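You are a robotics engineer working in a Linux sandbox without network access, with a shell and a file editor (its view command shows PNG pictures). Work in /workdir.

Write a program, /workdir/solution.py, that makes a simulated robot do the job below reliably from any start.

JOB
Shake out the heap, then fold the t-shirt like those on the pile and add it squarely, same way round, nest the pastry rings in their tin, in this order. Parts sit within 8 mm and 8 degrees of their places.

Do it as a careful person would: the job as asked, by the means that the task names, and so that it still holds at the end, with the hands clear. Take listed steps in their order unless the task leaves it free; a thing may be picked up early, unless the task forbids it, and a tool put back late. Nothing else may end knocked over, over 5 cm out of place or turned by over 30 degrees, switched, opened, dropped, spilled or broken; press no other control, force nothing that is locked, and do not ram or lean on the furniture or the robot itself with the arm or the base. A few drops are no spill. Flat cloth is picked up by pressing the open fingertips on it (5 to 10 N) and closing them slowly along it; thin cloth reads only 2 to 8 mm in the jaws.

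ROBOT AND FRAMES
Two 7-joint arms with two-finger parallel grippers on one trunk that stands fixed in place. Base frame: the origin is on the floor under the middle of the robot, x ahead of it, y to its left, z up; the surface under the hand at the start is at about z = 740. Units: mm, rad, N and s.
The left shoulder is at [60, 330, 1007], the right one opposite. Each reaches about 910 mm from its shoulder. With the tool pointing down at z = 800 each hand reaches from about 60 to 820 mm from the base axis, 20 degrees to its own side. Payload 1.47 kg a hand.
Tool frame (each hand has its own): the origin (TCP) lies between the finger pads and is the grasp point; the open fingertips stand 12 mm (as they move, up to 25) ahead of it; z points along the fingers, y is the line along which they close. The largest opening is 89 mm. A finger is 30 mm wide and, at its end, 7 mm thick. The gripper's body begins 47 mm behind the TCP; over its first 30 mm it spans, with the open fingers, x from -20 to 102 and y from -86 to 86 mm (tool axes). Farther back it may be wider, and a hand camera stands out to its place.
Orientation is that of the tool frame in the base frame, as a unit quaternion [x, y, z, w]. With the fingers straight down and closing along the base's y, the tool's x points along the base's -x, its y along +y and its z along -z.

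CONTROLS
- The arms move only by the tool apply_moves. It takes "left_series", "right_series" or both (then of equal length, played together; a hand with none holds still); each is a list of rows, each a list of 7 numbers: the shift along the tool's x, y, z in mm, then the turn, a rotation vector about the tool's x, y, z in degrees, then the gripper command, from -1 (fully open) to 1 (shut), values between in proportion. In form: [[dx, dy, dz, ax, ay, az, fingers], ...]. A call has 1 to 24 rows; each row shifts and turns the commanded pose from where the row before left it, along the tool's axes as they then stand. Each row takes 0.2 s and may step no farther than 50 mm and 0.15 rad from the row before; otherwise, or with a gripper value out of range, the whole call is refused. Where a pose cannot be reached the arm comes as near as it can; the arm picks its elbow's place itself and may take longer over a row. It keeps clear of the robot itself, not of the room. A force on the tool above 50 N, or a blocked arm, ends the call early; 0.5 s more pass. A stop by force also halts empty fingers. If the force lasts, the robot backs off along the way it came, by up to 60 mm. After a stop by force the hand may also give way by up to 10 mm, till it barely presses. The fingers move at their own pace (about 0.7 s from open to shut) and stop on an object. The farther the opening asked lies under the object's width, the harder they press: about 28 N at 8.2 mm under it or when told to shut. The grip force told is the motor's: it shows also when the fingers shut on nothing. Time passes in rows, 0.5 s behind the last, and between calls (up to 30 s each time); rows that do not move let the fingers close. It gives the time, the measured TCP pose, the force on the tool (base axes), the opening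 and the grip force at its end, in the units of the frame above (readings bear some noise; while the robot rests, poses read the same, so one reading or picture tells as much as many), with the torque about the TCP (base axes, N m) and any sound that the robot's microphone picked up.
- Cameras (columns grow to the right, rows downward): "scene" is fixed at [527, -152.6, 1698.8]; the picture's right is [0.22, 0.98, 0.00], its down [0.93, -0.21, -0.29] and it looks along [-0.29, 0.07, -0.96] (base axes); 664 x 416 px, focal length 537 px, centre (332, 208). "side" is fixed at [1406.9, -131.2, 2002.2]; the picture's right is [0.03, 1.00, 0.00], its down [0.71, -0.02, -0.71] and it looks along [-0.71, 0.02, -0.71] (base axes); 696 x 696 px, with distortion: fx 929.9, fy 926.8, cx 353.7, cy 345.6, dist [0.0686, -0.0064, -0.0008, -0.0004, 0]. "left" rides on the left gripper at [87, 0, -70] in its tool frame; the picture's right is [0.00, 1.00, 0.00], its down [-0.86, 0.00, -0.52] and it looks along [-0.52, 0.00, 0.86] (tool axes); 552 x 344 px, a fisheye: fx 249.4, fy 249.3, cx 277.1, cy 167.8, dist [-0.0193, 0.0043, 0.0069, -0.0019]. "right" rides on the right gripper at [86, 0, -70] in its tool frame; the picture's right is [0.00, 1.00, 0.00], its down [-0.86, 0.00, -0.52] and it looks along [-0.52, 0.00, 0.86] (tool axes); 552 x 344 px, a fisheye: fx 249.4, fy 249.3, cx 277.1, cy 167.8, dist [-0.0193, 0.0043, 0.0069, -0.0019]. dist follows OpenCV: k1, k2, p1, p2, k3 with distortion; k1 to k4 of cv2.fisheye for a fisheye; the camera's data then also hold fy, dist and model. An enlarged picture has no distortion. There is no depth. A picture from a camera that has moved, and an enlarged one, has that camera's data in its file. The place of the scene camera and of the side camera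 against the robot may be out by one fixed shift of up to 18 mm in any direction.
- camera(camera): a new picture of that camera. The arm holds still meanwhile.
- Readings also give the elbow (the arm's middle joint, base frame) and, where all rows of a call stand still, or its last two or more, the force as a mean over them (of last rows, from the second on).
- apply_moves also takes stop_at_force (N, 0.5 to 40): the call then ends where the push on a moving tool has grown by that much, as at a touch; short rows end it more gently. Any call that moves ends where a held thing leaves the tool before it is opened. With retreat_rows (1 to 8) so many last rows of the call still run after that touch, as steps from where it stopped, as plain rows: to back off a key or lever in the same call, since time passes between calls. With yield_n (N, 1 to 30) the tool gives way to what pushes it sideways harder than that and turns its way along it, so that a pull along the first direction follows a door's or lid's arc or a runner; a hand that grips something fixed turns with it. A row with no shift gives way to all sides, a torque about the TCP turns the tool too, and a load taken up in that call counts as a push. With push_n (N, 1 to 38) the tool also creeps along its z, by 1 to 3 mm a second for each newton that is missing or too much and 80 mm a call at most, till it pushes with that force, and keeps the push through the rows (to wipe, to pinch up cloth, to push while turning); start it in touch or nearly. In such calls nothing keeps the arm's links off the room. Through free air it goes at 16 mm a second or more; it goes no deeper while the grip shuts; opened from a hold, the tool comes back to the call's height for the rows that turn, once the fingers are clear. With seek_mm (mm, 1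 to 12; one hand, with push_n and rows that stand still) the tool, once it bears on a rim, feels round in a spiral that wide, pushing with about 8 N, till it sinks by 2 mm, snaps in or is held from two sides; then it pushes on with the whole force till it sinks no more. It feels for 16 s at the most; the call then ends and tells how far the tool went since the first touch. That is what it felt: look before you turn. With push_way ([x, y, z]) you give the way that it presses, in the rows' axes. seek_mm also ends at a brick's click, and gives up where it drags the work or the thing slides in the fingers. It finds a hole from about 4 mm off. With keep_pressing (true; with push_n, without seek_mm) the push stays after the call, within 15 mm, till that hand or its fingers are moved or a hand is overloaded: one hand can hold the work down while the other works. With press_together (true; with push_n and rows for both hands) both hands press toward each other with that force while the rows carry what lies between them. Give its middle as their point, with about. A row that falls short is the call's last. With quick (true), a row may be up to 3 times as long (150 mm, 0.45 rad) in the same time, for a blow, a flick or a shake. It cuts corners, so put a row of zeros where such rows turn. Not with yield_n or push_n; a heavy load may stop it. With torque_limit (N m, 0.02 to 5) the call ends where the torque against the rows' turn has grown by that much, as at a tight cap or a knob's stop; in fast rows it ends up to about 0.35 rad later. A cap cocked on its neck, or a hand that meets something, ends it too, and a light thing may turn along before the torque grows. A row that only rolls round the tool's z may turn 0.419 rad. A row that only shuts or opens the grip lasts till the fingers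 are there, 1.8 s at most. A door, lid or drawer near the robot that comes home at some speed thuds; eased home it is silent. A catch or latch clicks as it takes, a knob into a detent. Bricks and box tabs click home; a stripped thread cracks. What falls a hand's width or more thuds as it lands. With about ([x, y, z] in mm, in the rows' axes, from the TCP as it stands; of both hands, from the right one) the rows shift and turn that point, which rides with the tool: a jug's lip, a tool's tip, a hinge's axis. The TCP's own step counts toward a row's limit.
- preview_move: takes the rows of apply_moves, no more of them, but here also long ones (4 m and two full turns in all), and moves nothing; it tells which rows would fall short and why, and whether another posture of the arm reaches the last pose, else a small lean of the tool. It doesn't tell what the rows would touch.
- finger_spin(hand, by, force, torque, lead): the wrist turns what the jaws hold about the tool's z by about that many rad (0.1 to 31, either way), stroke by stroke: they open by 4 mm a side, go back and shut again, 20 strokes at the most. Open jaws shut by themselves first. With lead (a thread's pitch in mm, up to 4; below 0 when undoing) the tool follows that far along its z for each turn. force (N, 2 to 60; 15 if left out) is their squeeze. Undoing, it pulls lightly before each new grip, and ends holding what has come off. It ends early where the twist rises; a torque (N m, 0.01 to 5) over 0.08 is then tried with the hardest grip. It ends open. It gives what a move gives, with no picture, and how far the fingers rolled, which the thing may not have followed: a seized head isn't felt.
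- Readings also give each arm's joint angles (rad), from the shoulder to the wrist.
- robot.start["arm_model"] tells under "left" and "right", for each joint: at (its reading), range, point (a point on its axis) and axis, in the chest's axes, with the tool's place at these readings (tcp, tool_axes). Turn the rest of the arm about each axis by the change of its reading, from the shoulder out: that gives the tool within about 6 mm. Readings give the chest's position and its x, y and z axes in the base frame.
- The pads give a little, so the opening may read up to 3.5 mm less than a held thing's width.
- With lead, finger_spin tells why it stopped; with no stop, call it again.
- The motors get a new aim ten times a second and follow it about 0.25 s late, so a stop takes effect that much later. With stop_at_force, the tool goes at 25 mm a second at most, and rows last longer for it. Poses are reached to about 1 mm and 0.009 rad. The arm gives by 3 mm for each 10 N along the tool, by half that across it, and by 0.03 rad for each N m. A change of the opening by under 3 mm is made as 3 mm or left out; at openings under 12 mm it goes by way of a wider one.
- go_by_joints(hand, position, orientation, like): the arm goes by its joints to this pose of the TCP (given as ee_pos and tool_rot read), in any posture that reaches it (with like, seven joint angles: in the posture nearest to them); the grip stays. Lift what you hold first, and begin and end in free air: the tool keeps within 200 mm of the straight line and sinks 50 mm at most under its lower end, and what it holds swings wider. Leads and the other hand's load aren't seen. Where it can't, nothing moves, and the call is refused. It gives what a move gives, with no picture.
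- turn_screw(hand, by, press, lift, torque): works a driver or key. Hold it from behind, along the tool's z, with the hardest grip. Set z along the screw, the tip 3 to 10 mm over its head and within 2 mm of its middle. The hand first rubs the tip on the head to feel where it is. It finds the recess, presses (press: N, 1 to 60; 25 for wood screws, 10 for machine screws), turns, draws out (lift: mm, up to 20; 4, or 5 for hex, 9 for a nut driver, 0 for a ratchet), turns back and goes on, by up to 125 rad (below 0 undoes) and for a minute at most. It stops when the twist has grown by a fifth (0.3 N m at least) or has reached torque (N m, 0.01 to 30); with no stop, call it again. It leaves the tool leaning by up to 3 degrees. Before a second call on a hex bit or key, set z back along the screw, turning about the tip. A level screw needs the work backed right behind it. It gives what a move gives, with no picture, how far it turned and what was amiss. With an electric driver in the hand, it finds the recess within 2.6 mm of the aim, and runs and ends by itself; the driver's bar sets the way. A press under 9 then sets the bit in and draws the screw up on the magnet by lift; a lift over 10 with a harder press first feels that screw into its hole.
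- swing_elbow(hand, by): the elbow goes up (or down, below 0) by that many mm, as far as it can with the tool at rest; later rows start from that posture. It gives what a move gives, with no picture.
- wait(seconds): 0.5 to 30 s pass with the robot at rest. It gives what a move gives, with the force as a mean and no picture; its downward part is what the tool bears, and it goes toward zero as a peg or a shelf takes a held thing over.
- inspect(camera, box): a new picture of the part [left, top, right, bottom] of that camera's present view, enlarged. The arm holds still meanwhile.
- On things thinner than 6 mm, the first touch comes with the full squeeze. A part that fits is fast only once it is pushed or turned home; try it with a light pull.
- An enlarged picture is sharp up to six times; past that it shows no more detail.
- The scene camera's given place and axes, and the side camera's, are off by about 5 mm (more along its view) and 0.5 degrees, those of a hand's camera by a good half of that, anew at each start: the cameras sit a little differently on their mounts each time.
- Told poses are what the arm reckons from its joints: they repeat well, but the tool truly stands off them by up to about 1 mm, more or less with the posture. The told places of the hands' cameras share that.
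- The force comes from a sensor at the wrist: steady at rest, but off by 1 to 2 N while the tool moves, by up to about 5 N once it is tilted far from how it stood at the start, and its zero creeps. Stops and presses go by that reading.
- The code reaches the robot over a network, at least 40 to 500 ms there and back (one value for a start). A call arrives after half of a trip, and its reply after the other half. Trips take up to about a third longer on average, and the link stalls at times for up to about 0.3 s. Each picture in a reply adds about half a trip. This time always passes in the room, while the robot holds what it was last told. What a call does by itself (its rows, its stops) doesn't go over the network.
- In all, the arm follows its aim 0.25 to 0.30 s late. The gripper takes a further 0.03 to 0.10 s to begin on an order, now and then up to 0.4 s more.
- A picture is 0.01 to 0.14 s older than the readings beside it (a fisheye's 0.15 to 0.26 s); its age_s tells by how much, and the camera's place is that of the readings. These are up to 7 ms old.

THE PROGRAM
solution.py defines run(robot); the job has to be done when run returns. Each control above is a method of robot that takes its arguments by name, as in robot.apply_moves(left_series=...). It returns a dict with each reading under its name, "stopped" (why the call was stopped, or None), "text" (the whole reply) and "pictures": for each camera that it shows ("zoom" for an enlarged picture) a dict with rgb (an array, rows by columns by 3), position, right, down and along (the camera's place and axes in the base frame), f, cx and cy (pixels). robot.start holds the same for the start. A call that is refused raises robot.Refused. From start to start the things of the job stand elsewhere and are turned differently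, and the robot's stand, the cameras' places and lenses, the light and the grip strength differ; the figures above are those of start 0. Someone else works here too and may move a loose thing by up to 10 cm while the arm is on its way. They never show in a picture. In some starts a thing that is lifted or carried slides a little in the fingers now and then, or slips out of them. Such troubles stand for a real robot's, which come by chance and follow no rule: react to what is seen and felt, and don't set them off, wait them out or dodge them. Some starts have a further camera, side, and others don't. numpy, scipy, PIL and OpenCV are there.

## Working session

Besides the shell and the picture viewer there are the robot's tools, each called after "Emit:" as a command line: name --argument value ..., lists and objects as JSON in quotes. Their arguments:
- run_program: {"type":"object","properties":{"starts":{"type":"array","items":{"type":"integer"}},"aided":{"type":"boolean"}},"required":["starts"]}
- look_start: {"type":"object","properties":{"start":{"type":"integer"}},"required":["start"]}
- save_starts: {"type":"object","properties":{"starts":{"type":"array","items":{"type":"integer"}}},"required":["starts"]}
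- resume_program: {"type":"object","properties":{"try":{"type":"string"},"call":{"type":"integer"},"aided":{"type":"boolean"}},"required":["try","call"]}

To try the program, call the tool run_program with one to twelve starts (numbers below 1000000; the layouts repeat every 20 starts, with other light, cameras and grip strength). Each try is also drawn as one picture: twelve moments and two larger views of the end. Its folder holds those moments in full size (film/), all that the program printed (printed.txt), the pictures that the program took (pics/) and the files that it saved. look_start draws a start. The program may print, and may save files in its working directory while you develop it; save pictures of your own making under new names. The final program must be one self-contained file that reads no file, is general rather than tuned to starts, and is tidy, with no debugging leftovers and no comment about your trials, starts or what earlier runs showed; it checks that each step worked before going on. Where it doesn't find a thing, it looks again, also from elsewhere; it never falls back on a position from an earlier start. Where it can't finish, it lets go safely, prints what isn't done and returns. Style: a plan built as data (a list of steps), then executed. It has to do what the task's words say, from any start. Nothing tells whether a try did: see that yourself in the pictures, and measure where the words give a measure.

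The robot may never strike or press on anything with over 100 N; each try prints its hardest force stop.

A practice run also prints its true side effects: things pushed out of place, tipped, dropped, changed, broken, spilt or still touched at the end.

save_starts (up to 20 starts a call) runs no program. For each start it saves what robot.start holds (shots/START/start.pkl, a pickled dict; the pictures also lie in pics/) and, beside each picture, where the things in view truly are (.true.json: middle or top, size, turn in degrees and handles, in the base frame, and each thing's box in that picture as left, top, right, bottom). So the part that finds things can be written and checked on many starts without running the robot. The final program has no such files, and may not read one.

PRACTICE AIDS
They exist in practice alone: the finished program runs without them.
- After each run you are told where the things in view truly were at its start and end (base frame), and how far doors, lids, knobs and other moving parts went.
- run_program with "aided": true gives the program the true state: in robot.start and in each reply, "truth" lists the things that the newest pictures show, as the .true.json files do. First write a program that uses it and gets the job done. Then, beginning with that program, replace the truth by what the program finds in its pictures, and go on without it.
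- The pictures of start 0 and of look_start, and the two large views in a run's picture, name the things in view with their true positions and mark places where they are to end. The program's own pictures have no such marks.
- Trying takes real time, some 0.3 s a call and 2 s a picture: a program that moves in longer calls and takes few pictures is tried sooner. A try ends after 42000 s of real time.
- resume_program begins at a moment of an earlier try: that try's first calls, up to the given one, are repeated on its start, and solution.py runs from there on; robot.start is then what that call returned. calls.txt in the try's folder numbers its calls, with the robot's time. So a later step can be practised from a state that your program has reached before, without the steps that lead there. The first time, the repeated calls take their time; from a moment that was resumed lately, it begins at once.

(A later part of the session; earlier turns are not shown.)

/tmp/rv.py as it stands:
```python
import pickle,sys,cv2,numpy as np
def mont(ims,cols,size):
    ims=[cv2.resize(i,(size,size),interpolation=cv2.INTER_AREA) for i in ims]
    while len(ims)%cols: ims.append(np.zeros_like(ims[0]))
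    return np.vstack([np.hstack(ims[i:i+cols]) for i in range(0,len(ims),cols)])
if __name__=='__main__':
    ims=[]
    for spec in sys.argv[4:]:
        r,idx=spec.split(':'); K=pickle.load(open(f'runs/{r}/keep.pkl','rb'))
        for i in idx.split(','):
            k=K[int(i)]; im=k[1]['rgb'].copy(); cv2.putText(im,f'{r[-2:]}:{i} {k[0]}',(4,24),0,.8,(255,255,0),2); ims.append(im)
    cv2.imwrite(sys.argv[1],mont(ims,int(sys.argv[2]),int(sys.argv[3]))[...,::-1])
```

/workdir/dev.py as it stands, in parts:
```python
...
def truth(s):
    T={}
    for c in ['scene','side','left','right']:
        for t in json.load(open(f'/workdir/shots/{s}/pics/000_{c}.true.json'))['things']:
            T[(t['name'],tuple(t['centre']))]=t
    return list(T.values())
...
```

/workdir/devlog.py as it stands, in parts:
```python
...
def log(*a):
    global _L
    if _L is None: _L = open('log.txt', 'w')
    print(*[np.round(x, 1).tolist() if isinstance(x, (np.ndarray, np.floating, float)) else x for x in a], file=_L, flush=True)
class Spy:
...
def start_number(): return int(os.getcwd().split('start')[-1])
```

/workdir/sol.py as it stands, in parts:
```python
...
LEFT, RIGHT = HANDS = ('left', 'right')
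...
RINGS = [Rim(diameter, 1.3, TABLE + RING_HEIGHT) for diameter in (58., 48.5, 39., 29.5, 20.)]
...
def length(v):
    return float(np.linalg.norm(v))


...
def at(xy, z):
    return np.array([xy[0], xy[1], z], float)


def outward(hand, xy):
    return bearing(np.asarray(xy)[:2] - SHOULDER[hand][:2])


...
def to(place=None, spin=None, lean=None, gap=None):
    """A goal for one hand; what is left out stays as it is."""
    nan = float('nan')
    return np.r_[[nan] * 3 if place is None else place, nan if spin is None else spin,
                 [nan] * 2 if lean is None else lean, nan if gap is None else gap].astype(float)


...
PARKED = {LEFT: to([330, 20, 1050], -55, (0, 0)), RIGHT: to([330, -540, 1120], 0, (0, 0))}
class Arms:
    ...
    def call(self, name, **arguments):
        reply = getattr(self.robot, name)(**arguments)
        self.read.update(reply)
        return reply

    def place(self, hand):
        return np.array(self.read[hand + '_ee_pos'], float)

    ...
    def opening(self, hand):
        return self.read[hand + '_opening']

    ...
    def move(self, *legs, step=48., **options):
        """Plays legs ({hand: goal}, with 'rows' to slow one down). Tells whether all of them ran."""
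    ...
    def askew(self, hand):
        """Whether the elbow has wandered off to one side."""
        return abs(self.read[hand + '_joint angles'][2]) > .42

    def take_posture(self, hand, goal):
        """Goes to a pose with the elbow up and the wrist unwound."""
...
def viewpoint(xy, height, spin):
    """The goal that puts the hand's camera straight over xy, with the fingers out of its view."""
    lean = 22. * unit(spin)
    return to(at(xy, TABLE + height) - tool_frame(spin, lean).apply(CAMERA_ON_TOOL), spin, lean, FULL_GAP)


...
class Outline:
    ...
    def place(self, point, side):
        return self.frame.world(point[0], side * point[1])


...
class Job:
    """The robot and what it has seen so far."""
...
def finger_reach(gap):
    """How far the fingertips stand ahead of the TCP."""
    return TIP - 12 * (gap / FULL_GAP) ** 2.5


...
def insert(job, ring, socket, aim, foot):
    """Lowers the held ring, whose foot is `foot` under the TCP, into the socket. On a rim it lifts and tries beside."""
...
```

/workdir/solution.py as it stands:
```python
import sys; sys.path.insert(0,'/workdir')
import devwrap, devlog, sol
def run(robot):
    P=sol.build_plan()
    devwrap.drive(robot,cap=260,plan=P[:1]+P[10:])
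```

```bash
cd /workdir; f(){ grep -v -E "truth|KEEP|text:" runs/013_start$1/log.txt | sed -e 's/ q \[.*//' | cut -c1-200; }; echo 29; f 29 | sed -n '/gauge/,$p' | sed -n 1,42p; echo; echo 32; f 32 | sed -n '/ring30/,$p' | head -22; echo 34; f 34 | sed -n '/ring39/,$p' | grep -B14 -A3 "left the tool" | head -30; echo 33;  f 33 | sed -n '/ring48/,$p' | head -14;  f 33 | sed -n '/ring30/,$p' | head -40
```

```text
29
STEP gauge_camera call 7 t 12.9
#8 apply_moves 8s t=16.5 {'quick': True} 
     left 8 [484.8, 122.4, 829.4] F [-0.3, 0.4, 0.3] open 74.0
#9 inspect 2s t=16.5 {'camera': 'left', 'box': [137, 20, 417, 300]} 
#10 apply_moves 10s t=20.4 {'quick': True} 
     left 14 [483.7, 120.5, 829.4] F [0.1, 0.1, 0.1] open 74.0
#11 inspect 3s t=20.4 {'camera': 'left', 'box': [137, 20, 417, 300]} 
  RINGS [404.0, -50.0] None [-0.2, 0.4] 1.5 {'ring': [406, -55, 751], 'largest': [486, 119, 756], 'large': [310, -75, 756], 'medium': [307, 16, 756], 'small': [382, 52, 756], 'smallest': [303, 138, 75
STEP ring58 call 11 t 20.4
#12 apply_moves 19s t=28.1 {'quick': True} 
     left 10 [403.8, -50.6, 820.5] F [0.3, 0.1, 0.3] open 84.4
#13 inspect 2s t=28.1 {'camera': 'left', 'box': [137, 20, 417, 300]} 
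   RIM 70.0 [407.0, -52.8] 0.8
#14 apply_moves 6s t=30.6 {'quick': True} 
     left 5 [484.4, 122.3, 829.1] F [0.0, -0.3, -0.1] open 74.4
#15 inspect 2s t=30.6 {'camera': 'left', 'box': [137, 20, 417, 300]} 
   RIM 58.0 [486.2, 120.0] 0.9
#16 apply_moves 8s t=33.8 {'stop_at_force': 3} 
     left 10 [486.5, 119.2, 783.7] F [0.2, -0.2, 0.0] open 74.4
#17 apply_moves 23s t=40.2 {} 
     left 3 [486.5, 119.2, 783.7] F [0.2, 0.1, -0.1] open 56.8
#18 apply_moves 7s t=42.1 {} 
     left 5 [486.0, 120.2, 828.9] F [-0.2, 0.1, 0.3] open 62.8
  STOPPED the fingers missed the ring
  RINGS [406.8, -53.2] [406.8, -53.2] [-0.2, 0.4] 1.5 {'ring': [406, -55, 751], 'largest': [486, 121, 756], 'large': [310, -75, 756], 'medium': [307, 16, 756], 'small': [382, 52, 756], 'smallest': [30
STEP find_rings call 18 t 42.1
#19 apply_moves 3s t=43.1 {'quick': True} 
     right 1 [330.0, -539.2, 1119.8] F [0.4, 0.1, 0.1] open 88.8
#20 apply_moves 4s t=44.6 {'quick': True} 
     left 3 [338.6, 86.2, 1082.3] F [0.3, 0.2, 0.1] open 88.8
#21 inspect 2s t=44.6 {'camera': 'left', 'box': [147, 3, 407, 263]} 
   RIM 58.0 [484.0, 122.0] 1.0
   RIM 48.5 [308.0, -73.0] 0.9
   RIM 39.0 [305.0, 18.0] 0.9
   RIM 29.5 [381.0, 54.0] 0.9
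   RIM 20.0 [301.0, 140.0] 0.9
  RINGS [403.0, -51.0] None [-0.2, 0.4] 1.5 {'ring': [406, -55, 751], 'largest': [486, 121, 756], 'large': [310, -75, 756], 'medium': [307, 16, 756], 'small': [382, 52, 756], 'smallest': [303, 138, 75
STEP gauge_camera call 21 t 44.6
  RINGS [403.0, -51.0] None [-0.2, 0.4] 1.5 {'ring': [406, -55, 751], 'largest': [486, 121, 756], 'large': [310, -75, 756], 'medium': [307, 16, 756], 'small': [382, 52, 756], 'smallest': [303, 138, 75
STEP ring58 call 21 t 44.6
#22 apply_moves 8s t=47.8 {'quick': True} 
     left 6 [401.4, -50.0, 818.7] F [0.1, 0.3, -0.3] open 86.1

32
STEP ring30 call 49 t 89.6
#50 apply_moves 5s t=91.8 {'quick': True} 
     left 5 [403.5, 166.4, 828.9] F [0.1, 0.1, 0.3] open 46.0
#51 inspect 2s t=91.8 {'camera': 'left', 'box': [137, 20, 417, 300]} 
   RIM 29.5 [407.0, 165.0] 1.0
#52 apply_moves 7s t=94.8 {'stop_at_force': 3} 
     left 10 [405.1, 166.5, 786.8] F [-0.1, 0.0, 0.4] open 46.0
#53 apply_moves 5s t=96.2 {} 
     left 3 [405.1, 166.6, 787.0] F [0.0, 0.0, 0.3] open 29.2
#54 apply_moves 7s t=98.3 {} STOP stopped in row 7 (left hand): the held thing left the tool; the commanded pose is now the measured one
     left 7 [391.7, -6.8, 841.2] F [-0.2, -0.1, 0.2] open 25.2
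#55 apply_moves 4s t=100.0 {} 
     left 5 [391.3, -6.6, 885.8] F [-0.1, 0.4, 0.0] open 34.5
  STOPPED stopped in row 7 (left hand): the held thing left the tool; the commanded pose is now the measured one
  RINGS [427.3, -43.3] [427.8, -41.8] [2.4, -0.7] 1.5 {'ring': [427, -44, 751], 'largest': [427, -43, 760], 'large': [427, -43, 760], 'medium': [427, -43, 760], 'small': [358, 7, 755], 'smallest': [24
STEP find_rings call 55 t 100.0
#56 apply_moves 3s t=100.9 {'quick': True} 
     right 1 [329.7, -539.9, 1120.6] F [0.1, 0.0, -0.1] open 88.8
#57 apply_moves 4s t=102.3 {'quick': True} 
     left 3 [338.7, 86.2, 1082.7] F [0.7, -0.3, 0.1] open 88.8
#58 inspect 2s t=102.3 {'camera': 'left', 'box': [147, 3, 407, 263]} 
   RIM 29.5 [255.0, 1.0] 0.4
34
  RINGS [404.0, -42.0] None [5.3, -1.0] 1.5 {'ring': [404, -41, 751], 'largest': [404, -42, 760], 'large': [404, -41, 760], 'medium': [267, 33, 756], 'small': [493, 156, 756], 'smallest': [336, 145, 7
STEP ring39 call 41 t 72.0
#42 apply_moves 7s t=74.7 {'quick': True} 
     left 6 [404.9, -42.1, 833.3] F [0.5, -0.3, 0.3] open 64.1
#43 inspect 2s t=74.7 {'camera': 'left', 'box': [137, 20, 417, 300]} 
   RIM 48.5 [406.2, -45.8] 1.0
#44 apply_moves 7s t=77.3 {'quick': True} 
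     left 4 [268.6, 30.7, 829.8] F [0.1, 0.2, 0.0] open 54.7
#45 inspect 2s t=77.3 {'camera': 'left', 'box': [137, 20, 417, 300]} 
   RIM 39.0 [269.2, 28.8] 0.9
#46 apply_moves 9s t=81.0 {'stop_at_force': 3} 
     left 10 [266.9, 33.8, 787.2] F [0.2, 0.1, 0.4] open 54.7
#47 apply_moves 5s t=82.7 {} 
     left 3 [267.8, 33.1, 786.2] F [0.3, 0.1, 0.7] open 38.9
#48 apply_moves 6s t=84.4 {} STOP stopped in row 6 (left hand): the held thing left the tool; the commanded pose is now the measured one
     left 6 [369.3, -4.5, 841.0] F [0.6, -0.4, 0.4] open 35.3
#49 apply_moves 4s t=86.0 {} 
     left 5 [369.9, -4.3, 886.1] F [0.4, -0.1, 0.2] open 44.4
  STOPPED stopped in row 6 (left hand): the held thing left the tool; the commanded pose is now the measured one
  RINGS [404.0, -42.0] [403.4, -41.2] [5.3, -1.0] 1.5 {'ring': [404, -41, 751], 'largest': [404, -42, 760], 'large': [404, -41, 760], 'medium': [316, -27, 759], 'small': [493, 156, 756], 'smallest': [
STEP find_rings call 49 t 86.0
#50 apply_moves 3s t=86.9 {'quick': True} 
33
STEP ring48 call 25 t 60.0
#26 apply_moves 6s t=62.8 {'quick': True} 
     left 4 [284.8, -20.9, 829.7] F [0.0, 0.0, -0.2] open 65.3
#27 inspect 3s t=62.8 {'camera': 'left', 'box': [137, 20, 417, 300]} 
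   RIM 48.5 [288.0, -23.5] 0.9
#28 apply_moves 9s t=66.7 {'stop_at_force': 3} 
     left 10 [288.7, -25.2, 785.1] F [-0.2, 0.1, 0.0] open 65.3
#29 apply_moves 24s t=73.3 {} 
     left 3 [288.5, -25.1, 785.1] F [-0.2, 0.1, 0.0] open 47.9
#30 apply_moves 7s t=75.4 {} 
     left 5 [288.1, -24.8, 830.1] F [0.0, -0.1, -0.2] open 53.6
  STOPPED the fingers missed the ring
  RINGS [384.9, -49.7] [384.3, -49.2] [-1.6, 0.5] 1.5 {'ring': [385, -50, 751], 'largest': [384, -49, 760], 'large': [289, -25, 756], 'medium': [269, 77, 756], 'small': [446, 115, 756], 'smallest': [4
STEP find_rings call 30 t 75.4
STEP ring30 call 57 t 132.8
#58 apply_moves 6s t=135.8 {'quick': True} 
     left 5 [444.1, 118.7, 829.0] F [-0.3, 0.0, -0.3] open 45.6
#59 inspect 3s t=135.8 {'camera': 'left', 'box': [137, 20, 417, 300]} 
   RIM 29.5 [444.8, 116.0] 1.0
#60 apply_moves 7s t=139.7 {'stop_at_force': 3} 
     left 10 [446.1, 114.1, 787.3] F [0.1, -0.2, 0.0] open 45.6
#61 apply_moves 19s t=146.3 {} 
     left 3 [445.9, 115.1, 787.4] F [0.0, -0.2, 0.3] open 28.7
#62 apply_moves 8s t=148.7 {} 
     left 7 [351.0, -9.3, 839.8] F [0.1, 0.0, -0.3] open 28.7
#63 inspect 3s t=148.7 {'camera': 'left', 'box': [137, 20, 417, 300]} 
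   RIM 39.0 [382.3, -44.7] 1.0
#64 apply_moves 6s t=151.4 {} 
     left 3 [383.2, -45.3, 839.9] F [0.2, -0.1, -0.5] open 28.7
#65 apply_moves 6s t=153.5 {} 
     left 5 [382.7, -44.6, 885.4] F [0.4, 0.1, -0.1] open 34.9
  STOPPED the ring slipped out
  RINGS [382.0, -44.0] [383.0, -46.2] [-1.6, 0.5] 1.5 {'ring': [385, -50, 751], 'largest': [384, -49, 760], 'large': [384, -48, 760], 'medium': [383, -46, 760], 'small': [383, -46, 760], 'smallest': [
STEP find_rings call 65 t 153.5
#66 apply_moves 3s t=154.8 {'quick': True} 
     right 1 [329.5, -539.8, 1120.0] F [0.0, -0.2, -0.1] open 88.7
#67 apply_moves 4s t=156.4 {'quick': True} 
     left 3 [339.3, 85.5, 1082.4] F [-0.4, 0.0, -0.8] open 88.7
#68 inspect 2s t=156.4 {'camera': 'left', 'box': [147, 3, 407, 263]} 
   RIM 29.5 [216.0, 103.0] 0.3
   RIM 20.0 [403.0, 165.0] 0.9
#69 apply_moves 6s t=159.8 {'quick': True} 
     left 5 [399.1, 25.6, 1141.4] F [0.0, -0.6, -0.1] open 88.7
#70 inspect 2s t=159.8 {'camera': 'left', 'box': [147, 3, 407, 263]} 
   RIM 29.5 [193.0, 212.0] 0.2
   RIM 20.0 [403.0, 166.0] 0.9
#71 apply_moves 6s t=162.9 {'quick': True} 
     left 4 [290.0, 126.5, 1043.6] F [-0.4, -0.4, -0.7] open 88.7
#72 inspect 2s t=162.9 {'camera': 'left', 'box': [147, 3, 407, 263]} 
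   RIM 29.5 [399.0, 160.0] 0.3
   RIM 20.0 [219.0, 131.0] 0.3
  STOPPED the tin or a ring is not to be seen
  RINGS [380.0, -39.0] [383.0, -46.2] [-1.6, 0.5] 1.5 {'ring': [385, -50, 751], 'largest': [384, -49, 760], 'large': [384, -48, 760], 'medium': [383, -46, 760], 'small': [383, -46, 760], 'smallest': [
STEP find_rings call 72 t 162.9
```

```bash
cd /workdir; grep -l "left the tool" runs/*/log.txt; grep -c "left the tool" runs/*/calls.txt 2>/dev/null | grep -v ":0"; ls runs/013_start32 runs/013_start32/film; sed -n 50,56p runs/013_start32/calls.txt | cut -c1-300; python3 rv.py /tmp/a.png 4 420 013_start32:-5,-4,-3,-2 013_start34:-5,-4,-3,-2
```

```text
runs/007_start0/log.txt
runs/007_start6/log.txt
runs/008_start11/log.txt
runs/008_start9/log.txt
runs/011_start14/log.txt
runs/012_start27/log.txt
runs/013_start32/log.txt
runs/013_start34/log.txt
runs/013_start32:
calls.txt
film
film.png
keep.pkl
log.txt
pics
printed.txt
solution.py

runs/013_start32/film:
00_0s.png
01_15s.png
02_28s.png
03_40s.png
04_53s.png
05_58s.png
06_70s.png
07_76s.png
08_88s.png
09_100s.png
10_107s.png
11_116s.png
50 91.8 s apply_moves
51 91.9 s inspect
52 94.8 s apply_moves
53 96.2 s apply_moves
54 98.3 s apply_moves
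55 100.0 s apply_moves
56 100.9 s apply_moves
```

View /tmp/a.png

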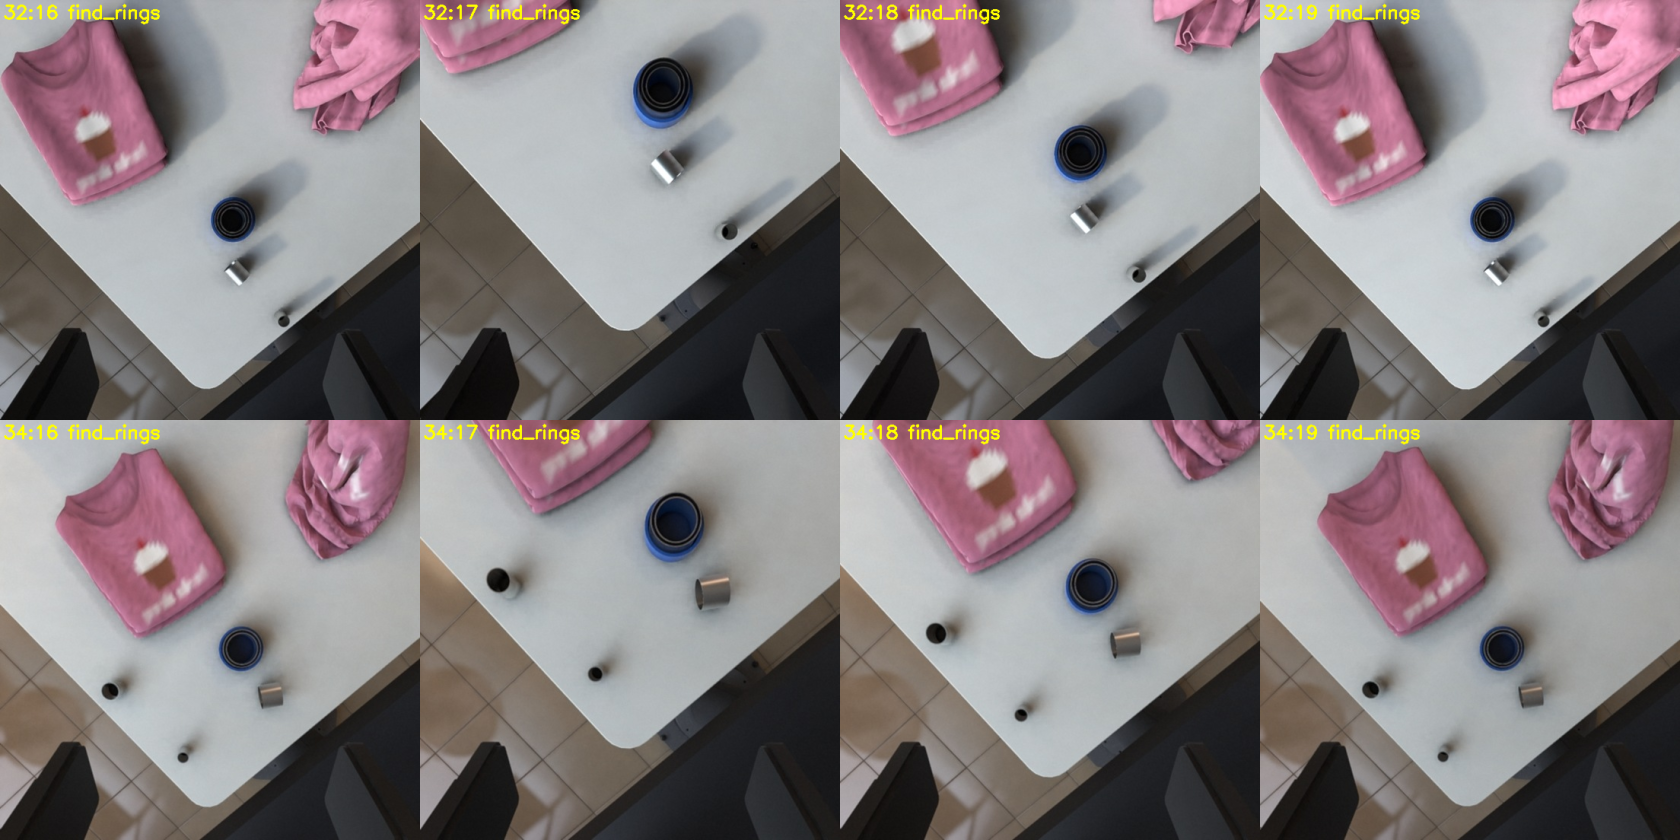

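```bash
cd /workdir; cat > exp014.py <<'E'
import sys; sys.path.insert(0,'/workdir')
import devwrap, devlog, sol
from devlog import log
from sol import *
def run(robot):
    spy=devlog.Spy(robot); job=Job(spy); a=job.arms; S=devlog.start_number()
    a.take_posture(RIGHT,PARKED[RIGHT]); a.take_posture(LEFT,viewpoint((380,50),440,-41))
    names=['largest','large','medium','small','smallest']
    def see(): a.call('inspect',camera=LEFT,box=[100,3,450,330])
    n=0
    for rnd in range(3):
        for name,ring in zip(names,RINGS):
            depth,sq=[(22,9),(14,9),(8,9),(14,4)][(n+S)%4]; n+=1; d=ring.diameter; key=name+' pastry ring'
            for k in range(2):
                t=spy.truth[key]; c=np.array(t['centre'][:2]); sp=outward(LEFT,c)
                a.move({LEFT:to(at(c,840),sp,(0,0),d+16)},step=80); see()
                if length(np.array(spy.truth[key]['centre'][:2])-c)<3: break
            t=spy.truth[key]; c=np.array(t['centre'][:2])
            if t['tilt']>10: continue
            z=772-depth+finger_reach(d)
            a.move({LEFT:to(at(c,z))},step=20); t0=spy.t; a.move({LEFT:to(gap=d-sq),'rows':2}); f=a.read['left_grasp_force']; o=a.opening(LEFT); t1=spy.t-t0
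            far=c+(np.array([400,-60])-c)/length(np.array([400,-60])-c)*150
            ok=a.move({LEFT:to(at(c,z+54))},{LEFT:to(at(far,z+54))},{LEFT:to(at(c,z+54))}); see(); t=spy.truth[key]
            log('CARRY',name,depth,sq,'F',f,a.read['left_grasp_force'],'open',o,a.opening(LEFT),'t',t1,ok,np.array(t['centre'])-a.place(LEFT)-[0,0,756-z],t['tilt'])
            if ok: a.move({LEFT:to(at(c,z+1))},step=5,stop_at_force=3)
            a.move({LEFT:to(gap=d+8),'rows':2},{LEFT:to(at(a.place(LEFT),850))})
            if a.askew(LEFT): a.move({LEFT:to(at(c,930))},step=80); a.take_posture(LEFT,to(at(c,930),sp,(0,0)))
E
cp exp014.py solution.py
```

```text
(no output)
```

Emit:
run_program --starts '[32,34,29,35,36,37,38]' --aided true

```text
start 32: the program ran to its end; ended at 198 s after 126 calls; force stops 0; side effects: none; picture: runs/014_start32/film.png
truly, at the start (base frame, mm): pink t-shirt middle [486.0, -335.0, 775.0], its own corners (two of the hem, then the upper outer ends) [[552.0, -339.0, 741.0], [494.0, -340.0, 741.0], [451.0, -241.0, 741.0], [541.0, -414.0, 746.0]], the middle of its top edge [400.0, -335.0, 750.0], 19% lying open; ring tin middle [427.0, -44.0, 751.0], turned -120.0 degrees; largest pastry ring middle [483.0, 97.0, 756.0], turned -105.0 degrees; large pastry ring middle [302.0, -33.0, 756.0], turned -91.0 degrees; medium pastry ring middle [360.0, 61.0, 756.0], turned -91.0 degrees; small pastry ring middle [405.0, 166.0, 756.0], turned -90.0 degrees; smallest pastry ring middle [249.0, 1.0, 756.0], turned -86.0 degrees; folded pink t-shirt middle [690.0, 15.0, 771.0], turned -107.0 degrees
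truly, at the end (base frame, mm): pink t-shirt middle [486.0, -335.0, 775.0], its own corners (two of the hem, then the upper outer ends) [[552.0, -339.0, 741.0], [494.0, -340.0, 741.0], [451.0, -241.0, 741.0], [541.0, -414.0, 746.0]], the middle of its top edge [400.0, -335.0, 750.0], 19% lying open; ring tin middle [427.0, -44.0, 751.0], turned -120.0 degrees; largest pastry ring middle [484.0, 99.0, 756.0], turned -104.0 degrees; large pastry ring middle [306.0, -33.0, 756.0], turned -101.0 degrees; medium pastry ring middle [359.0, 60.0, 756.0], turned -89.0 degrees; small pastry ring middle [408.0, 164.0, 756.0], turned -92.0 degrees; smallest pastry ring middle [249.0, 0.0, 756.0], turned -76.0 degrees; espresso cup middle [353.0, -638.0, 764.0], turned 90.0 degrees; white truffle middle [283.0, -615.0, 753.0], turned -90.0 degrees; mini tartlet middle [283.0, -688.0, 751.0], turned -90.0 degrees; mini canele middle [355.0, -725.0, 756.0], turned -90.0 degrees; pistachio cake middle [283.0, -765.0, 749.0], turned -90.0 degrees; mousse glass middle [355.0, -800.0, 763.0], turned -90.0 degrees; folded pink t-shirt middle [690.0, 15.0, 771.0], turned -107.0 degrees; folded pink t-shirt middle [688.0, 19.0, 750.0], turned -109.0 degrees

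start 34: the program ran to its end; ended at 174 s after 119 calls; force stops 0; side effects: none; picture: runs/014_start34/film.png
truly, at the start (base frame, mm): pink t-shirt middle [494.0, -325.0, 775.0], its own corners (two of the hem, then the upper outer ends) [[428.0, -321.0, 741.0], [486.0, -320.0, 741.0], [528.0, -420.0, 741.0], [439.0, -247.0, 746.0]], the middle of its top edge [580.0, -326.0, 750.0], 19% lying open; ring tin middle [404.0, -41.0, 751.0], turned -109.0 degrees; largest pastry ring middle [421.0, 64.0, 756.0], turned -72.0 degrees; large pastry ring middle [302.0, -10.0, 756.0], turned -77.0 degrees; medium pastry ring middle [273.0, 86.0, 756.0], turned -78.0 degrees; small pastry ring middle [493.0, 156.0, 756.0], turned -61.0 degrees; smallest pastry ring middle [336.0, 145.0, 756.0], turned -100.0 degrees; folded pink t-shirt middle [620.0, -33.0, 771.0], turned -98.0 degrees; folded pink t-shirt middle [618.0, -36.0, 750.0], turned -101.0 degrees; checked napkin middle [838.0, -331.0, 766.0], its own corners [[832.0, -343.0, 741.0], [761.0, -419.0, 746.0], [949.0, -332.0, 744.0], [888.0, -226.0, 740.0]], 19% lying open
truly, at the end (base frame, mm): pink t-shirt middle [494.0, -325.0, 775.0], its own corners (two of the hem, then the upper outer ends) [[428.0, -321.0, 741.0], [486.0, -320.0, 741.0], [528.0, -420.0, 741.0], [439.0, -247.0, 746.0]], the middle of its top edge [580.0, -326.0, 750.0], 19% lying open; ring tin middle [404.0, -41.0, 751.0], turned -109.0 degrees; largest pastry ring middle [404.0, -40.0, 771.0], turned -84.0 degrees; large pastry ring middle [301.0, -10.0, 756.0], turned -72.0 degrees; medium pastry ring middle [273.0, 85.0, 756.0], turned -78.0 degrees; small pastry ring middle [494.0, 157.0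, 756.0], turned -65.0 degrees; smallest pastry ring middle [336.0, 147.0, 756.0], turned -107.0 degrees; folded pink t-shirt middle [618.0, -36.0, 750.0], turned -101.0 degrees; folded pink t-shirt middle [620.0, -33.0, 771.0], turned -98.0 degrees; espresso cup middle [353.0, -638.0, 764.0], turned 90.0 degrees; white truffle middle [283.0, -615.0, 753.0], turned -90.0 degrees; mini tartlet middle [283.0, -688.0, 751.0], turned -90.0 degrees; mini canele middle [355.0, -725.0, 756.0], turned -90.0 degrees; pistachio cake middle [283.0, -765.0, 749.0], turned -90.0 degrees; mousse glass middle [355.0, -800.0, 763.0], turned -90.0 degrees

start 29: the program ran to its end; ended at 214 s after 124 calls; force stops 0; side effects: none; picture: runs/014_start29/film.png
truly, at the start (base frame, mm): pink t-shirt middle [494.0, -325.0, 775.0], its own corners (two of the hem, then the upper outer ends) [[428.0, -321.0, 741.0], [486.0, -320.0, 741.0], [529.0, -419.0, 741.0], [439.0, -247.0, 746.0]], the middle of its top edge [580.0, -325.0, 750.0], 19% lying open; ring tin middle [406.0, -55.0, 751.0], turned -115.0 degrees; largest pastry ring middle [486.0, 119.0, 756.0], turned -67.0 degrees; large pastry ring middle [310.0, -75.0, 756.0], turned -91.0 degrees; medium pastry ring middle [307.0, 16.0, 756.0], turned -82.0 degrees; small pastry ring middle [382.0, 52.0, 756.0], turned -100.0 degrees; smallest pastry ring middle [303.0, 138.0, 756.0], turned -63.0 degrees; folded pink t-shirt middle [675.0, -4.0, 771.0], turned -92.0 degrees; folded pink t-shirt middle [674.0, -3.0, 750.0], turned -94.0 degrees; espresso cup middle [353.0, -638.0, 764.0], turned 90.0 degrees; white truffle middle [283.0, -615.0, 753.0], turned -90.0 degrees
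truly, at the end (base frame, mm): pink t-shirt middle [494.0, -325.0, 775.0], its own corners (two of the hem, then the upper outer ends) [[428.0, -321.0, 741.0], [486.0, -320.0, 741.0], [529.0, -419.0, 741.0], [439.0, -247.0, 746.0]], the middle of its top edge [580.0, -325.0, 750.0], 19% lying open; ring tin middle [406.0, -55.0, 751.0], turned -115.0 degrees; largest pastry ring middle [486.0, 122.0, 756.0], turned -71.0 degrees; large pastry ring middle [340.0, -161.0, 756.0], turned -94.0 degrees; medium pastry ring middle [306.0, 18.0, 756.0], turned -88.0 degrees; small pastry ring middle [380.0, 52.0, 756.0], turned -100.0 degrees; smallest pastry ring middle [304.0, 138.0, 756.0], turned -58.0 degrees; espresso cup middle [353.0, -638.0, 764.0], turned 90.0 degrees; white truffle middle [283.0, -615.0, 753.0], turned -90.0 degrees; mini tartlet middle [283.0, -688.0, 751.0], turned -90.0 degrees; folded pink t-shirt middle [674.0, -3.0, 750.0], turned -94.0 degrees; folded pink t-shirt middle [675.0, -4.0, 771.0], turned -92.0 degrees; mini canele middle [355.0, -725.0, 756.0], turned -90.0 degrees; pistachio cake middle [283.0, -765.0, 749.0], turned -90.0 degrees; mousse glass middle [355.0, -800.0, 763.0], turned -90.0 degrees

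start 35: the program ran to its end; ended at 228 s after 124 calls; force stops 0; side effects: none; picture: runs/014_start35/film.png
truly, at the start (base frame, mm): pink t-shirt middle [486.0, -335.0, 775.0], its own corners (two of the hem, then the upper outer ends) [[552.0, -339.0, 741.0], [494.0, -340.0, 741.0], [451.0, -241.0, 741.0], [541.0, -414.0, 746.0]], the middle of its top edge [400.0, -335.0, 750.0], 19% lying open; ring tin middle [427.0, -28.0, 751.0], turned -66.0 degrees; largest pastry ring middle [408.0, 83.0, 756.0], turned -96.0 degrees; large pastry ring middle [298.0, -55.0, 756.0], turned -125.0 degrees; medium pastry ring middle [338.0, 50.0, 756.0], turned -81.0 degrees; small pastry ring middle [456.0, 157.0, 756.0], turned -104.0 degrees; smallest pastry ring middle [410.0, 161.0, 756.0], turned -118.0 degrees; folded pink t-shirt middle [639.0, 41.0, 771.0], turned -90.0 degrees; folded pink t-shirt middle [638.0, 44.0, 750.0], turned -92.0 degrees; espresso cup middle [353.0, -638.0, 764.0], turned 90.0 degrees; white truffle middle [283.0, -615.0, 753.0], turned -90.0 degrees
truly, at the end (base frame, mm): pink t-shirt middle [486.0, -335.0, 775.0], its own corners (two of the hem, then the upper outer ends) [[552.0, -339.0, 741.0], [494.0, -340.0, 741.0], [451.0, -241.0, 741.0], [541.0, -414.0, 746.0]], the middle of its top edge [400.0, -335.0, 750.0], 19% lying open; ring tin middle [427.0, -28.0, 751.0], turned -66.0 degrees; largest pastry ring middle [409.0, 81.0, 756.0], turned -96.0 degrees; large pastry ring middle [298.0, -54.0, 756.0], turned -127.0 degrees; medium pastry ring middle [339.0, 47.0, 756.0], turned -84.0 degrees; small pastry ring middle [457.0, 158.0, 756.0], turned -98.0 degrees; smallest pastry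 ring middle [410.0, 160.0, 756.0], turned -119.0 degrees; folded pink t-shirt middle [638.0, 44.0, 750.0], turned -92.0 degrees; folded pink t-shirt middle [639.0, 41.0, 771.0], turned -90.0 degrees; espresso cup middle [353.0, -638.0, 764.0], turned 90.0 degrees; white truffle middle [283.0, -615.0, 753.0], turned -90.0 degrees; mini tartlet middle [283.0, -688.0, 751.0], turned -90.0 degrees; mini canele middle [355.0, -725.0, 756.0], turned -90.0 degrees; pistachio cake middle [283.0, -765.0, 749.0], turned -90.0 degrees; mousse glass middle [355.0, -800.0, 763.0], turned -90.0 degrees

start 36: the program ran to its end; ended at 161 s after 110 calls; force stops 0; side effects: none; picture: runs/014_start36/film.png
truly, at the start (base frame, mm): pink t-shirt middle [494.0, -325.0, 775.0], its own corners (two of the hem, then the upper outer ends) [[428.0, -321.0, 741.0], [486.0, -320.0, 741.0], [528.0, -420.0, 741.0], [439.0, -247.0, 746.0]], the middle of its top edge [580.0, -326.0, 750.0], 19% lying open; ring tin middle [407.0, -24.0, 751.0], turned -86.0 degrees; largest pastry ring middle [396.0, 78.0, 756.0], turned -104.0 degrees; large pastry ring middle [284.0, -10.0, 756.0], turned -100.0 degrees; medium pastry ring middle [286.0, 80.0, 756.0], turned -114.0 degrees; small pastry ring middle [358.0, 148.0, 756.0], turned -72.0 degrees; smallest pastry ring middle [285.0, 143.0, 756.0], turned -92.0 degrees; folded pink t-shirt middle [617.0, 36.0, 771.0], turned -80.0 degrees; folded pink t-shirt middle [616.0, 46.0, 750.0], turned -82.0 degrees
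truly, at the end (base frame, mm): pink t-shirt middle [494.0, -325.0, 775.0], its own corners (two of the hem, then the upper outer ends) [[428.0, -321.0, 741.0], [486.0, -320.0, 741.0], [528.0, -420.0, 741.0], [439.0, -247.0, 746.0]], the middle of its top edge [580.0, -326.0, 750.0], 19% lying open; ring tin middle [407.0, -24.0, 751.0], turned -86.0 degrees; largest pastry ring middle [464.0, 123.0, 756.0], turned -3.0 degrees; large pastry ring middle [283.0, -12.0, 756.0], turned -102.0 degrees; medium pastry ring middle [285.0, 81.0, 756.0], turned -117.0 degrees; small pastry ring middle [467.0, 43.0, 755.0], turned -103.0 degrees; smallest pastry ring middle [285.0, 142.0, 756.0], turned -84.0 degrees; folded pink t-shirt middle [616.0, 46.0, 750.0], turned -82.0 degrees; folded pink t-shirt middle [617.0, 36.0, 771.0], turned -80.0 degrees; espresso cup middle [353.0, -638.0, 764.0], turned 90.0 degrees; white truffle middle [283.0, -615.0, 753.0], turned -90.0 degrees; mini tartlet middle [283.0, -688.0, 751.0], turned -90.0 degrees; mini canele middle [355.0, -725.0, 756.0], turned -90.0 degrees; pistachio cake middle [283.0, -765.0, 749.0], turned -90.0 degrees; mousse glass middle [355.0, -800.0, 763.0], turned -90.0 degrees

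start 37: the program ran to its end; ended at 236 s after 126 calls; force stops 0; side effects: none; picture: runs/014_start37/film.png
truly, at the start (base frame, mm): pink t-shirt middle [486.0, -335.0, 775.0], its own corners (two of the hem, then the upper outer ends) [[552.0, -339.0, 741.0], [494.0, -340.0, 741.0], [451.0, -241.0, 741.0], [541.0, -414.0, 746.0]], the middle of its top edge [400.0, -335.0, 750.0], 19% lying open; ring tin middle [421.0, -80.0, 751.0], turned -78.0 degrees; largest pastry ring middle [503.0, 152.0, 756.0], turned -87.0 degrees; large pastry ring middle [299.0, -29.0, 756.0], turned -118.0 degrees; medium pastry ring middle [402.0, 78.0, 756.0], turned -120.0 degrees; small pastry ring middle [383.0, 152.0, 756.0], turned -94.0 degrees; smallest pastry ring middle [282.0, 44.0, 756.0], turned -96.0 degrees; folded pink t-shirt middle [614.0, -19.0, 771.0], turned -86.0 degrees; folded pink t-shirt middle [615.0, -14.0, 750.0], turned -88.0 degrees; espresso cup middle [353.0, -638.0, 764.0], turned 90.0 degrees; white truffle middle [283.0, -615.0, 753.0], turned -90.0 degrees
truly, at the end (base frame, mm): pink t-shirt middle [486.0, -335.0, 775.0], its own corners (two of the hem, then the upper outer ends) [[552.0, -339.0, 741.0], [494.0, -340.0, 741.0], [451.0, -241.0, 741.0], [541.0, -414.0, 746.0]], the middle of its top edge [400.0, -335.0, 750.0], 19% lying open; ring tin middle [421.0, -80.0, 751.0], turned -78.0 degrees; largest pastry ring middle [505.0, 153.0, 756.0], turned -88.0 degrees; large pastry ring middle [286.0, -28.0, 756.0], turned -133.0 degrees; medium pastry ring middle [403.0, 78.0, 756.0], turned -118.0 degrees; small pastry ring middle [384.0, 150.0, 756.0], turned -104.0 degrees; smallest pastry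 ring middle [282.0, 44.0, 756.0], turned -97.0 degrees; folded pink t-shirt middle [615.0, -14.0, 750.0], turned -88.0 degrees; folded pink t-shirt middle [614.0, -19.0, 771.0], turned -86.0 degrees; espresso cup middle [353.0, -638.0, 764.0], turned 90.0 degrees; white truffle middle [283.0, -615.0, 753.0], turned -90.0 degrees; mini tartlet middle [283.0, -688.0, 751.0], turned -90.0 degrees; mini canele middle [355.0, -725.0, 756.0], turned -90.0 degrees; pistachio cake middle [283.0, -765.0, 749.0], turned -90.0 degrees; mousse glass middle [355.0, -800.0, 763.0], turned -90.0 degrees

start 38: the program ran to its end; ended at 216 s after 128 calls; force stops 0; side effects: none; picture: runs/014_start38/film.png
truly, at the start (base frame, mm): pink t-shirt middle [494.0, -325.0, 775.0], its own corners (two of the hem, then the upper outer ends) [[428.0, -321.0, 741.0], [486.0, -320.0, 741.0], [528.0, -420.0, 741.0], [439.0, -247.0, 746.0]], the middle of its top edge [580.0, -326.0, 750.0], 19% lying open; ring tin middle [380.0, -46.0, 751.0], turned -82.0 degrees; largest pastry ring middle [385.0, 44.0, 756.0], turned -85.0 degrees; large pastry ring middle [278.0, -79.0, 756.0], turned -106.0 degrees; medium pastry ring middle [286.0, 48.0, 756.0], turned -93.0 degrees; small pastry ring middle [360.0, 108.0, 756.0], turned -97.0 degrees; smallest pastry ring middle [333.0, 160.0, 756.0], turned -101.0 degrees; folded pink t-shirt middle [583.0, 43.0, 771.0], turned -82.0 degrees; folded pink t-shirt middle [583.0, 51.0, 750.0], turned -85.0 degrees; espresso cup middle [353.0, -638.0, 764.0], turned 90.0 degrees; white truffle middle [283.0, -615.0, 753.0], turned -90.0 degrees
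truly, at the end (base frame, mm): pink t-shirt middle [494.0, -325.0, 775.0], its own corners (two of the hem, then the upper outer ends) [[428.0, -321.0, 741.0], [486.0, -320.0, 741.0], [528.0, -420.0, 741.0], [439.0, -247.0, 746.0]], the middle of its top edge [580.0, -326.0, 750.0], 19% lying open; ring tin middle [380.0, -46.0, 751.0], turned -82.0 degrees; largest pastry ring middle [387.0, 45.0, 756.0], turned -86.0 degrees; large pastry ring middle [278.0, -78.0, 756.0], turned -107.0 degrees; medium pastry ring middle [287.0, 48.0, 756.0], turned -96.0 degrees; small pastry ring middle [357.0, 108.0, 756.0], turned -117.0 degrees; smallest pastry ring middle [334.0, 161.0, 756.0], turned -107.0 degrees; folded pink t-shirt middle [583.0, 51.0, 750.0], turned -85.0 degrees; folded pink t-shirt middle [583.0, 43.0, 771.0], turned -82.0 degrees; espresso cup middle [353.0, -638.0, 764.0], turned 90.0 degrees; white truffle middle [283.0, -615.0, 753.0], turned -90.0 degrees; mini tartlet middle [283.0, -688.0, 751.0], turned -90.0 degrees; mini canele middle [355.0, -725.0, 756.0], turned -90.0 degrees; pistachio cake middle [283.0, -765.0, 749.0], turned -90.0 degrees; mousse glass middle [355.0, -800.0, 763.0], turned -90.0 degrees
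```

```bash
cd /workdir; for s in 32 34 29 35 36 37 38; do echo == $s; grep CARRY runs/014_start$s/log.txt | cut -c7- | awk '{ if ($0 ~ /False/ || NR<=2) print; else printf "%s,%s F%s %s%s%s %s; ", $2,$3,$5,$13,$14,$15,$16 }'; echo; done
```

```text
== 32
largest 22 9 F 23.2 23.2 open 56.4 56.4 t 1.3 True [0.4, 0.8, -0.8] 0
large 14 9 F 25.5 25.6 open 48.4 48.4 t 2.1 True [-0.1, -0.6, 0.3] 0
8,9 F25.6 [0.6,-1.1,-0.6] 0; 14,4 F17.9 [0.5,0.0,-0.8] 0; 22,9 F20.7 [1.2,-1.2,0.8] 0; 14,9 F20.3 [0.6,0.3,0.1] 0; 8,9 F25.5 [-0.5,0.1,-1.1] 0; 14,4 F17.6 [0.4,-1.0,0.5] 0; 22,9 F25.5 [0.3,-0.2,0.7] 0; 14,9 F20.3 [-0.5,0.2,-0.8] 1; 8,9 F20.6 [0.7,0.7,0.3] 0; 14,4 F17.9 [0.1,0.4,0.2] 0; 22,9 F25.4 [0.6,-0.7,-0.3] 0; 14,9 F20.6 [0.2,0.0,-0.9] 0; 8,9 F19.0 [0.0,-0.5,-0.4] 0; 
== 34
largest 8 9 F 26.9 27.4 open 57.6 57.6 t 1.3 True [0.4, 0.5, -1.3] 0
large 14 4 F 17.9 18.4 open 48.0 48.0 t 1.4 True [0.0, 0.3, 0.5] 0
22,9 F26.9 [-0.3,-0.3,0.1] 0; 14,9 F27.7 [-0.3,0.4,-1.0] 1; 8,9 F22.1 [-0.2,-0.1,-0.2] 1; largest 14 4 F 18.3 0.0 open 57.6 52.8 t 1.6 False [5.0, 25.2, -39.9] 27
22,9 F27.0 [-0.2,0.1,-0.9] 0; 14,9 F27.8 [-0.7,1.1,-0.8] 0; 8,9 F27.2 [-0.5,0.1,-0.3] 0; 14,4 F18.5 [0.0,0.2,0.0] 0; 14,9 F27.3 [-1.1,0.8,0.5] 0; 8,9 F22.9 [0.1,-0.6,-0.3] 1; 14,4 F18.6 [-0.9,0.8,0.1] 0; 22,9 F21.0 [0.2,-0.2,0.2] 0; 
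== 29
largest 14 9 F 19.5 19.5 open 56.8 56.8 t 2.2 True [0.8, 0.9, -0.3] 0
large 8 9 F 0.0 0.0 open 40.0 40.0 t 1.4 True [31.0, -85.9, -54.2] 0
14,4 F19.1 [-1.4,1.7,-0.2] 0; 22,9 F19.3 [0.1,-0.1,0.4] 0; 14,9 F14.9 [-0.6,0.1,0.0] 0; 8,9 F19.1 [-0.6,0.9,-0.5] 0; 14,4 F18.6 [-1.1,0.7,-0.2] 1; 22,9 F16.6 [-0.1,0.1,-0.0] 0; 14,9 F19.6 [0.7,-0.7,0.0] 0; 8,9 F15.0 [0.0,-0.3,-0.6] 0; 14,4 F4.4 [-1.0,0.6,0.5] 0; 22,9 F16.3 [0.2,-0.8,0.6] 0; 14,9 F16.5 [0.1,-0.3,-0.1] 0; 8,9 F19.2 [-0.6,-0.4,0.3] 1; 14,4 F19.3 [-0.7,0.3,0.1] 0; 
== 35
largest 14 4 F 19.4 19.4 open 58.0 58.0 t 2.4 True [0.4, -0.9, -0.0] 0
large 22 9 F 20.1 20.0 open 48.1 48.1 t 1.6 True [-0.7, -0.1, -0.4] 0
14,9 F19.6 [0.2,-0.8,-0.0] 0; 8,9 F19.7 [-0.4,-0.4,-0.2] 0; 14,4 F20.0 [-0.7,-0.5,0.1] 0; 22,9 F16.4 [-0.1,-0.2,0.1] 0; 14,9 F16.2 [0.0,-0.4,0.1] 1; 8,9 F19.6 [0.1,-0.7,0.1] 0; 14,4 F4.7 [-0.3,-0.4,-0.3] 0; 22,9 F19.8 [0.1,-1.3,0.1] 0; 14,9 F19.9 [-1.1,0.1,0.2] 0; 8,9 F16.7 [0.1,-0.6,0.5] 0; 14,4 F5.8 [0.4,-1.2,-0.1] 0; 22,9 F19.7 [0.1,-0.6,-0.2] 0; 14,9 F16.7 [-0.6,0.3,-0.4] 0; 
== 36
largest 22 9 F 27.2 27.2 open 57.5 57.5 t 1.3 True [0.0, 0.7, -0.4] 0
large 14 9 F 27.3 27.7 open 47.2 47.2 t 1.3 True [-0.1, 1.0, 0.4] 0
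8,9 F27.4 [0.2,0.1,-0.7] 1; 14,4 F18.4 [0.0,0.1,-1.0] 0; 22,9 F20.6 [0.1,0.4,0.1] 0; largest 14 9 F 27.5 0.1 open 57.3 49.1 t 2.0 False [65.1, 119.6, -52.8] 179
8,9 F24.6 [-0.2,0.2,0.4] 0; 14,4 F18.2 [0.0,0.6,-0.5] 0; small 22 9 F 27.9 0.1 open 28.4 20.9 t 1.4 False [109.9, -104.1, -55.2] 90
14,9 F27.6 [0.1,0.2,-0.2] 0; 14,4 F19.1 [0.2,0.4,0.9] 0; 22,9 F27.3 [0.2,0.8,-0.7] 0; 8,9 F21.9 [0.5,0.5,0.9] 0; 
== 37
largest 14 9 F 27.6 27.5 open 57.6 57.6 t 1.6 True [-0.4, 0.2, -0.3] 0
large 8 9 F 27.4 27.0 open 48.4 48.4 t 1.6 True [0.2, -0.7, -0.6] 0
14,4 F18.4 [0.5,1.1,0.3] 0; 22,9 F27.3 [0.3,-0.9,0.0] 1; 14,9 F22.0 [0.9,-0.1,0.0] 1; 8,9 F27.9 [0.8,0.5,-0.6] 0; 14,4 F18.3 [-0.3,0.7,-0.4] 1; 22,9 F27.4 [0.6,-0.7,-0.8] 0; 14,9 F27.5 [-0.8,-0.9,-0.8] 0; 8,9 F22.0 [-0.2,-0.4,-0.4] 1; 14,4 F19.0 [0.1,0.4,-0.9] 0; 22,9 F24.4 [0.5,0.3,0.3] 1; 14,9 F27.4 [-0.1,-0.2,0.3] 0; 8,9 F27.9 [1.0,-0.5,-0.3] 0; 14,4 F16.6 [0.5,0.6,0.3] 1; 
== 38
largest 8 9 F 27.2 27.5 open 56.3 56.3 t 2.3 True [0.0, -0.3, -1.5] 0
large 14 4 F 19.1 18.5 open 46.7 46.7 t 1.7 True [-0.1, -0.3, -0.5] 0
22,9 F27.3 [-0.4,0.0,0.2] 0; 14,9 F28.0 [0.5,-1.0,-0.5] 0; 8,9 F27.9 [-0.3,0.3,-0.8] 0; 14,4 F18.5 [0.3,0.6,0.6] 0; 22,9 F27.8 [0.2,-0.5,-0.6] 0; 14,9 F27.5 [-0.6,0.6,-0.4] 0; 8,9 F27.5 [0.5,-0.3,0.5] 1; 14,4 F16.4 [-1.0,0.9,0.0] 0; 22,9 F27.1 [0.4,-0.4,-3.3] 0; 14,9 F27.1 [-0.4,-0.7,-0.3] 0; 8,9 F27.2 [-0.7,0.7,-2.1] 1; 14,4 F19.1 [-0.7,-0.1,0.2] 0; 22,9 F20.9 [0.5,0.0,0.3] 0; 
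```

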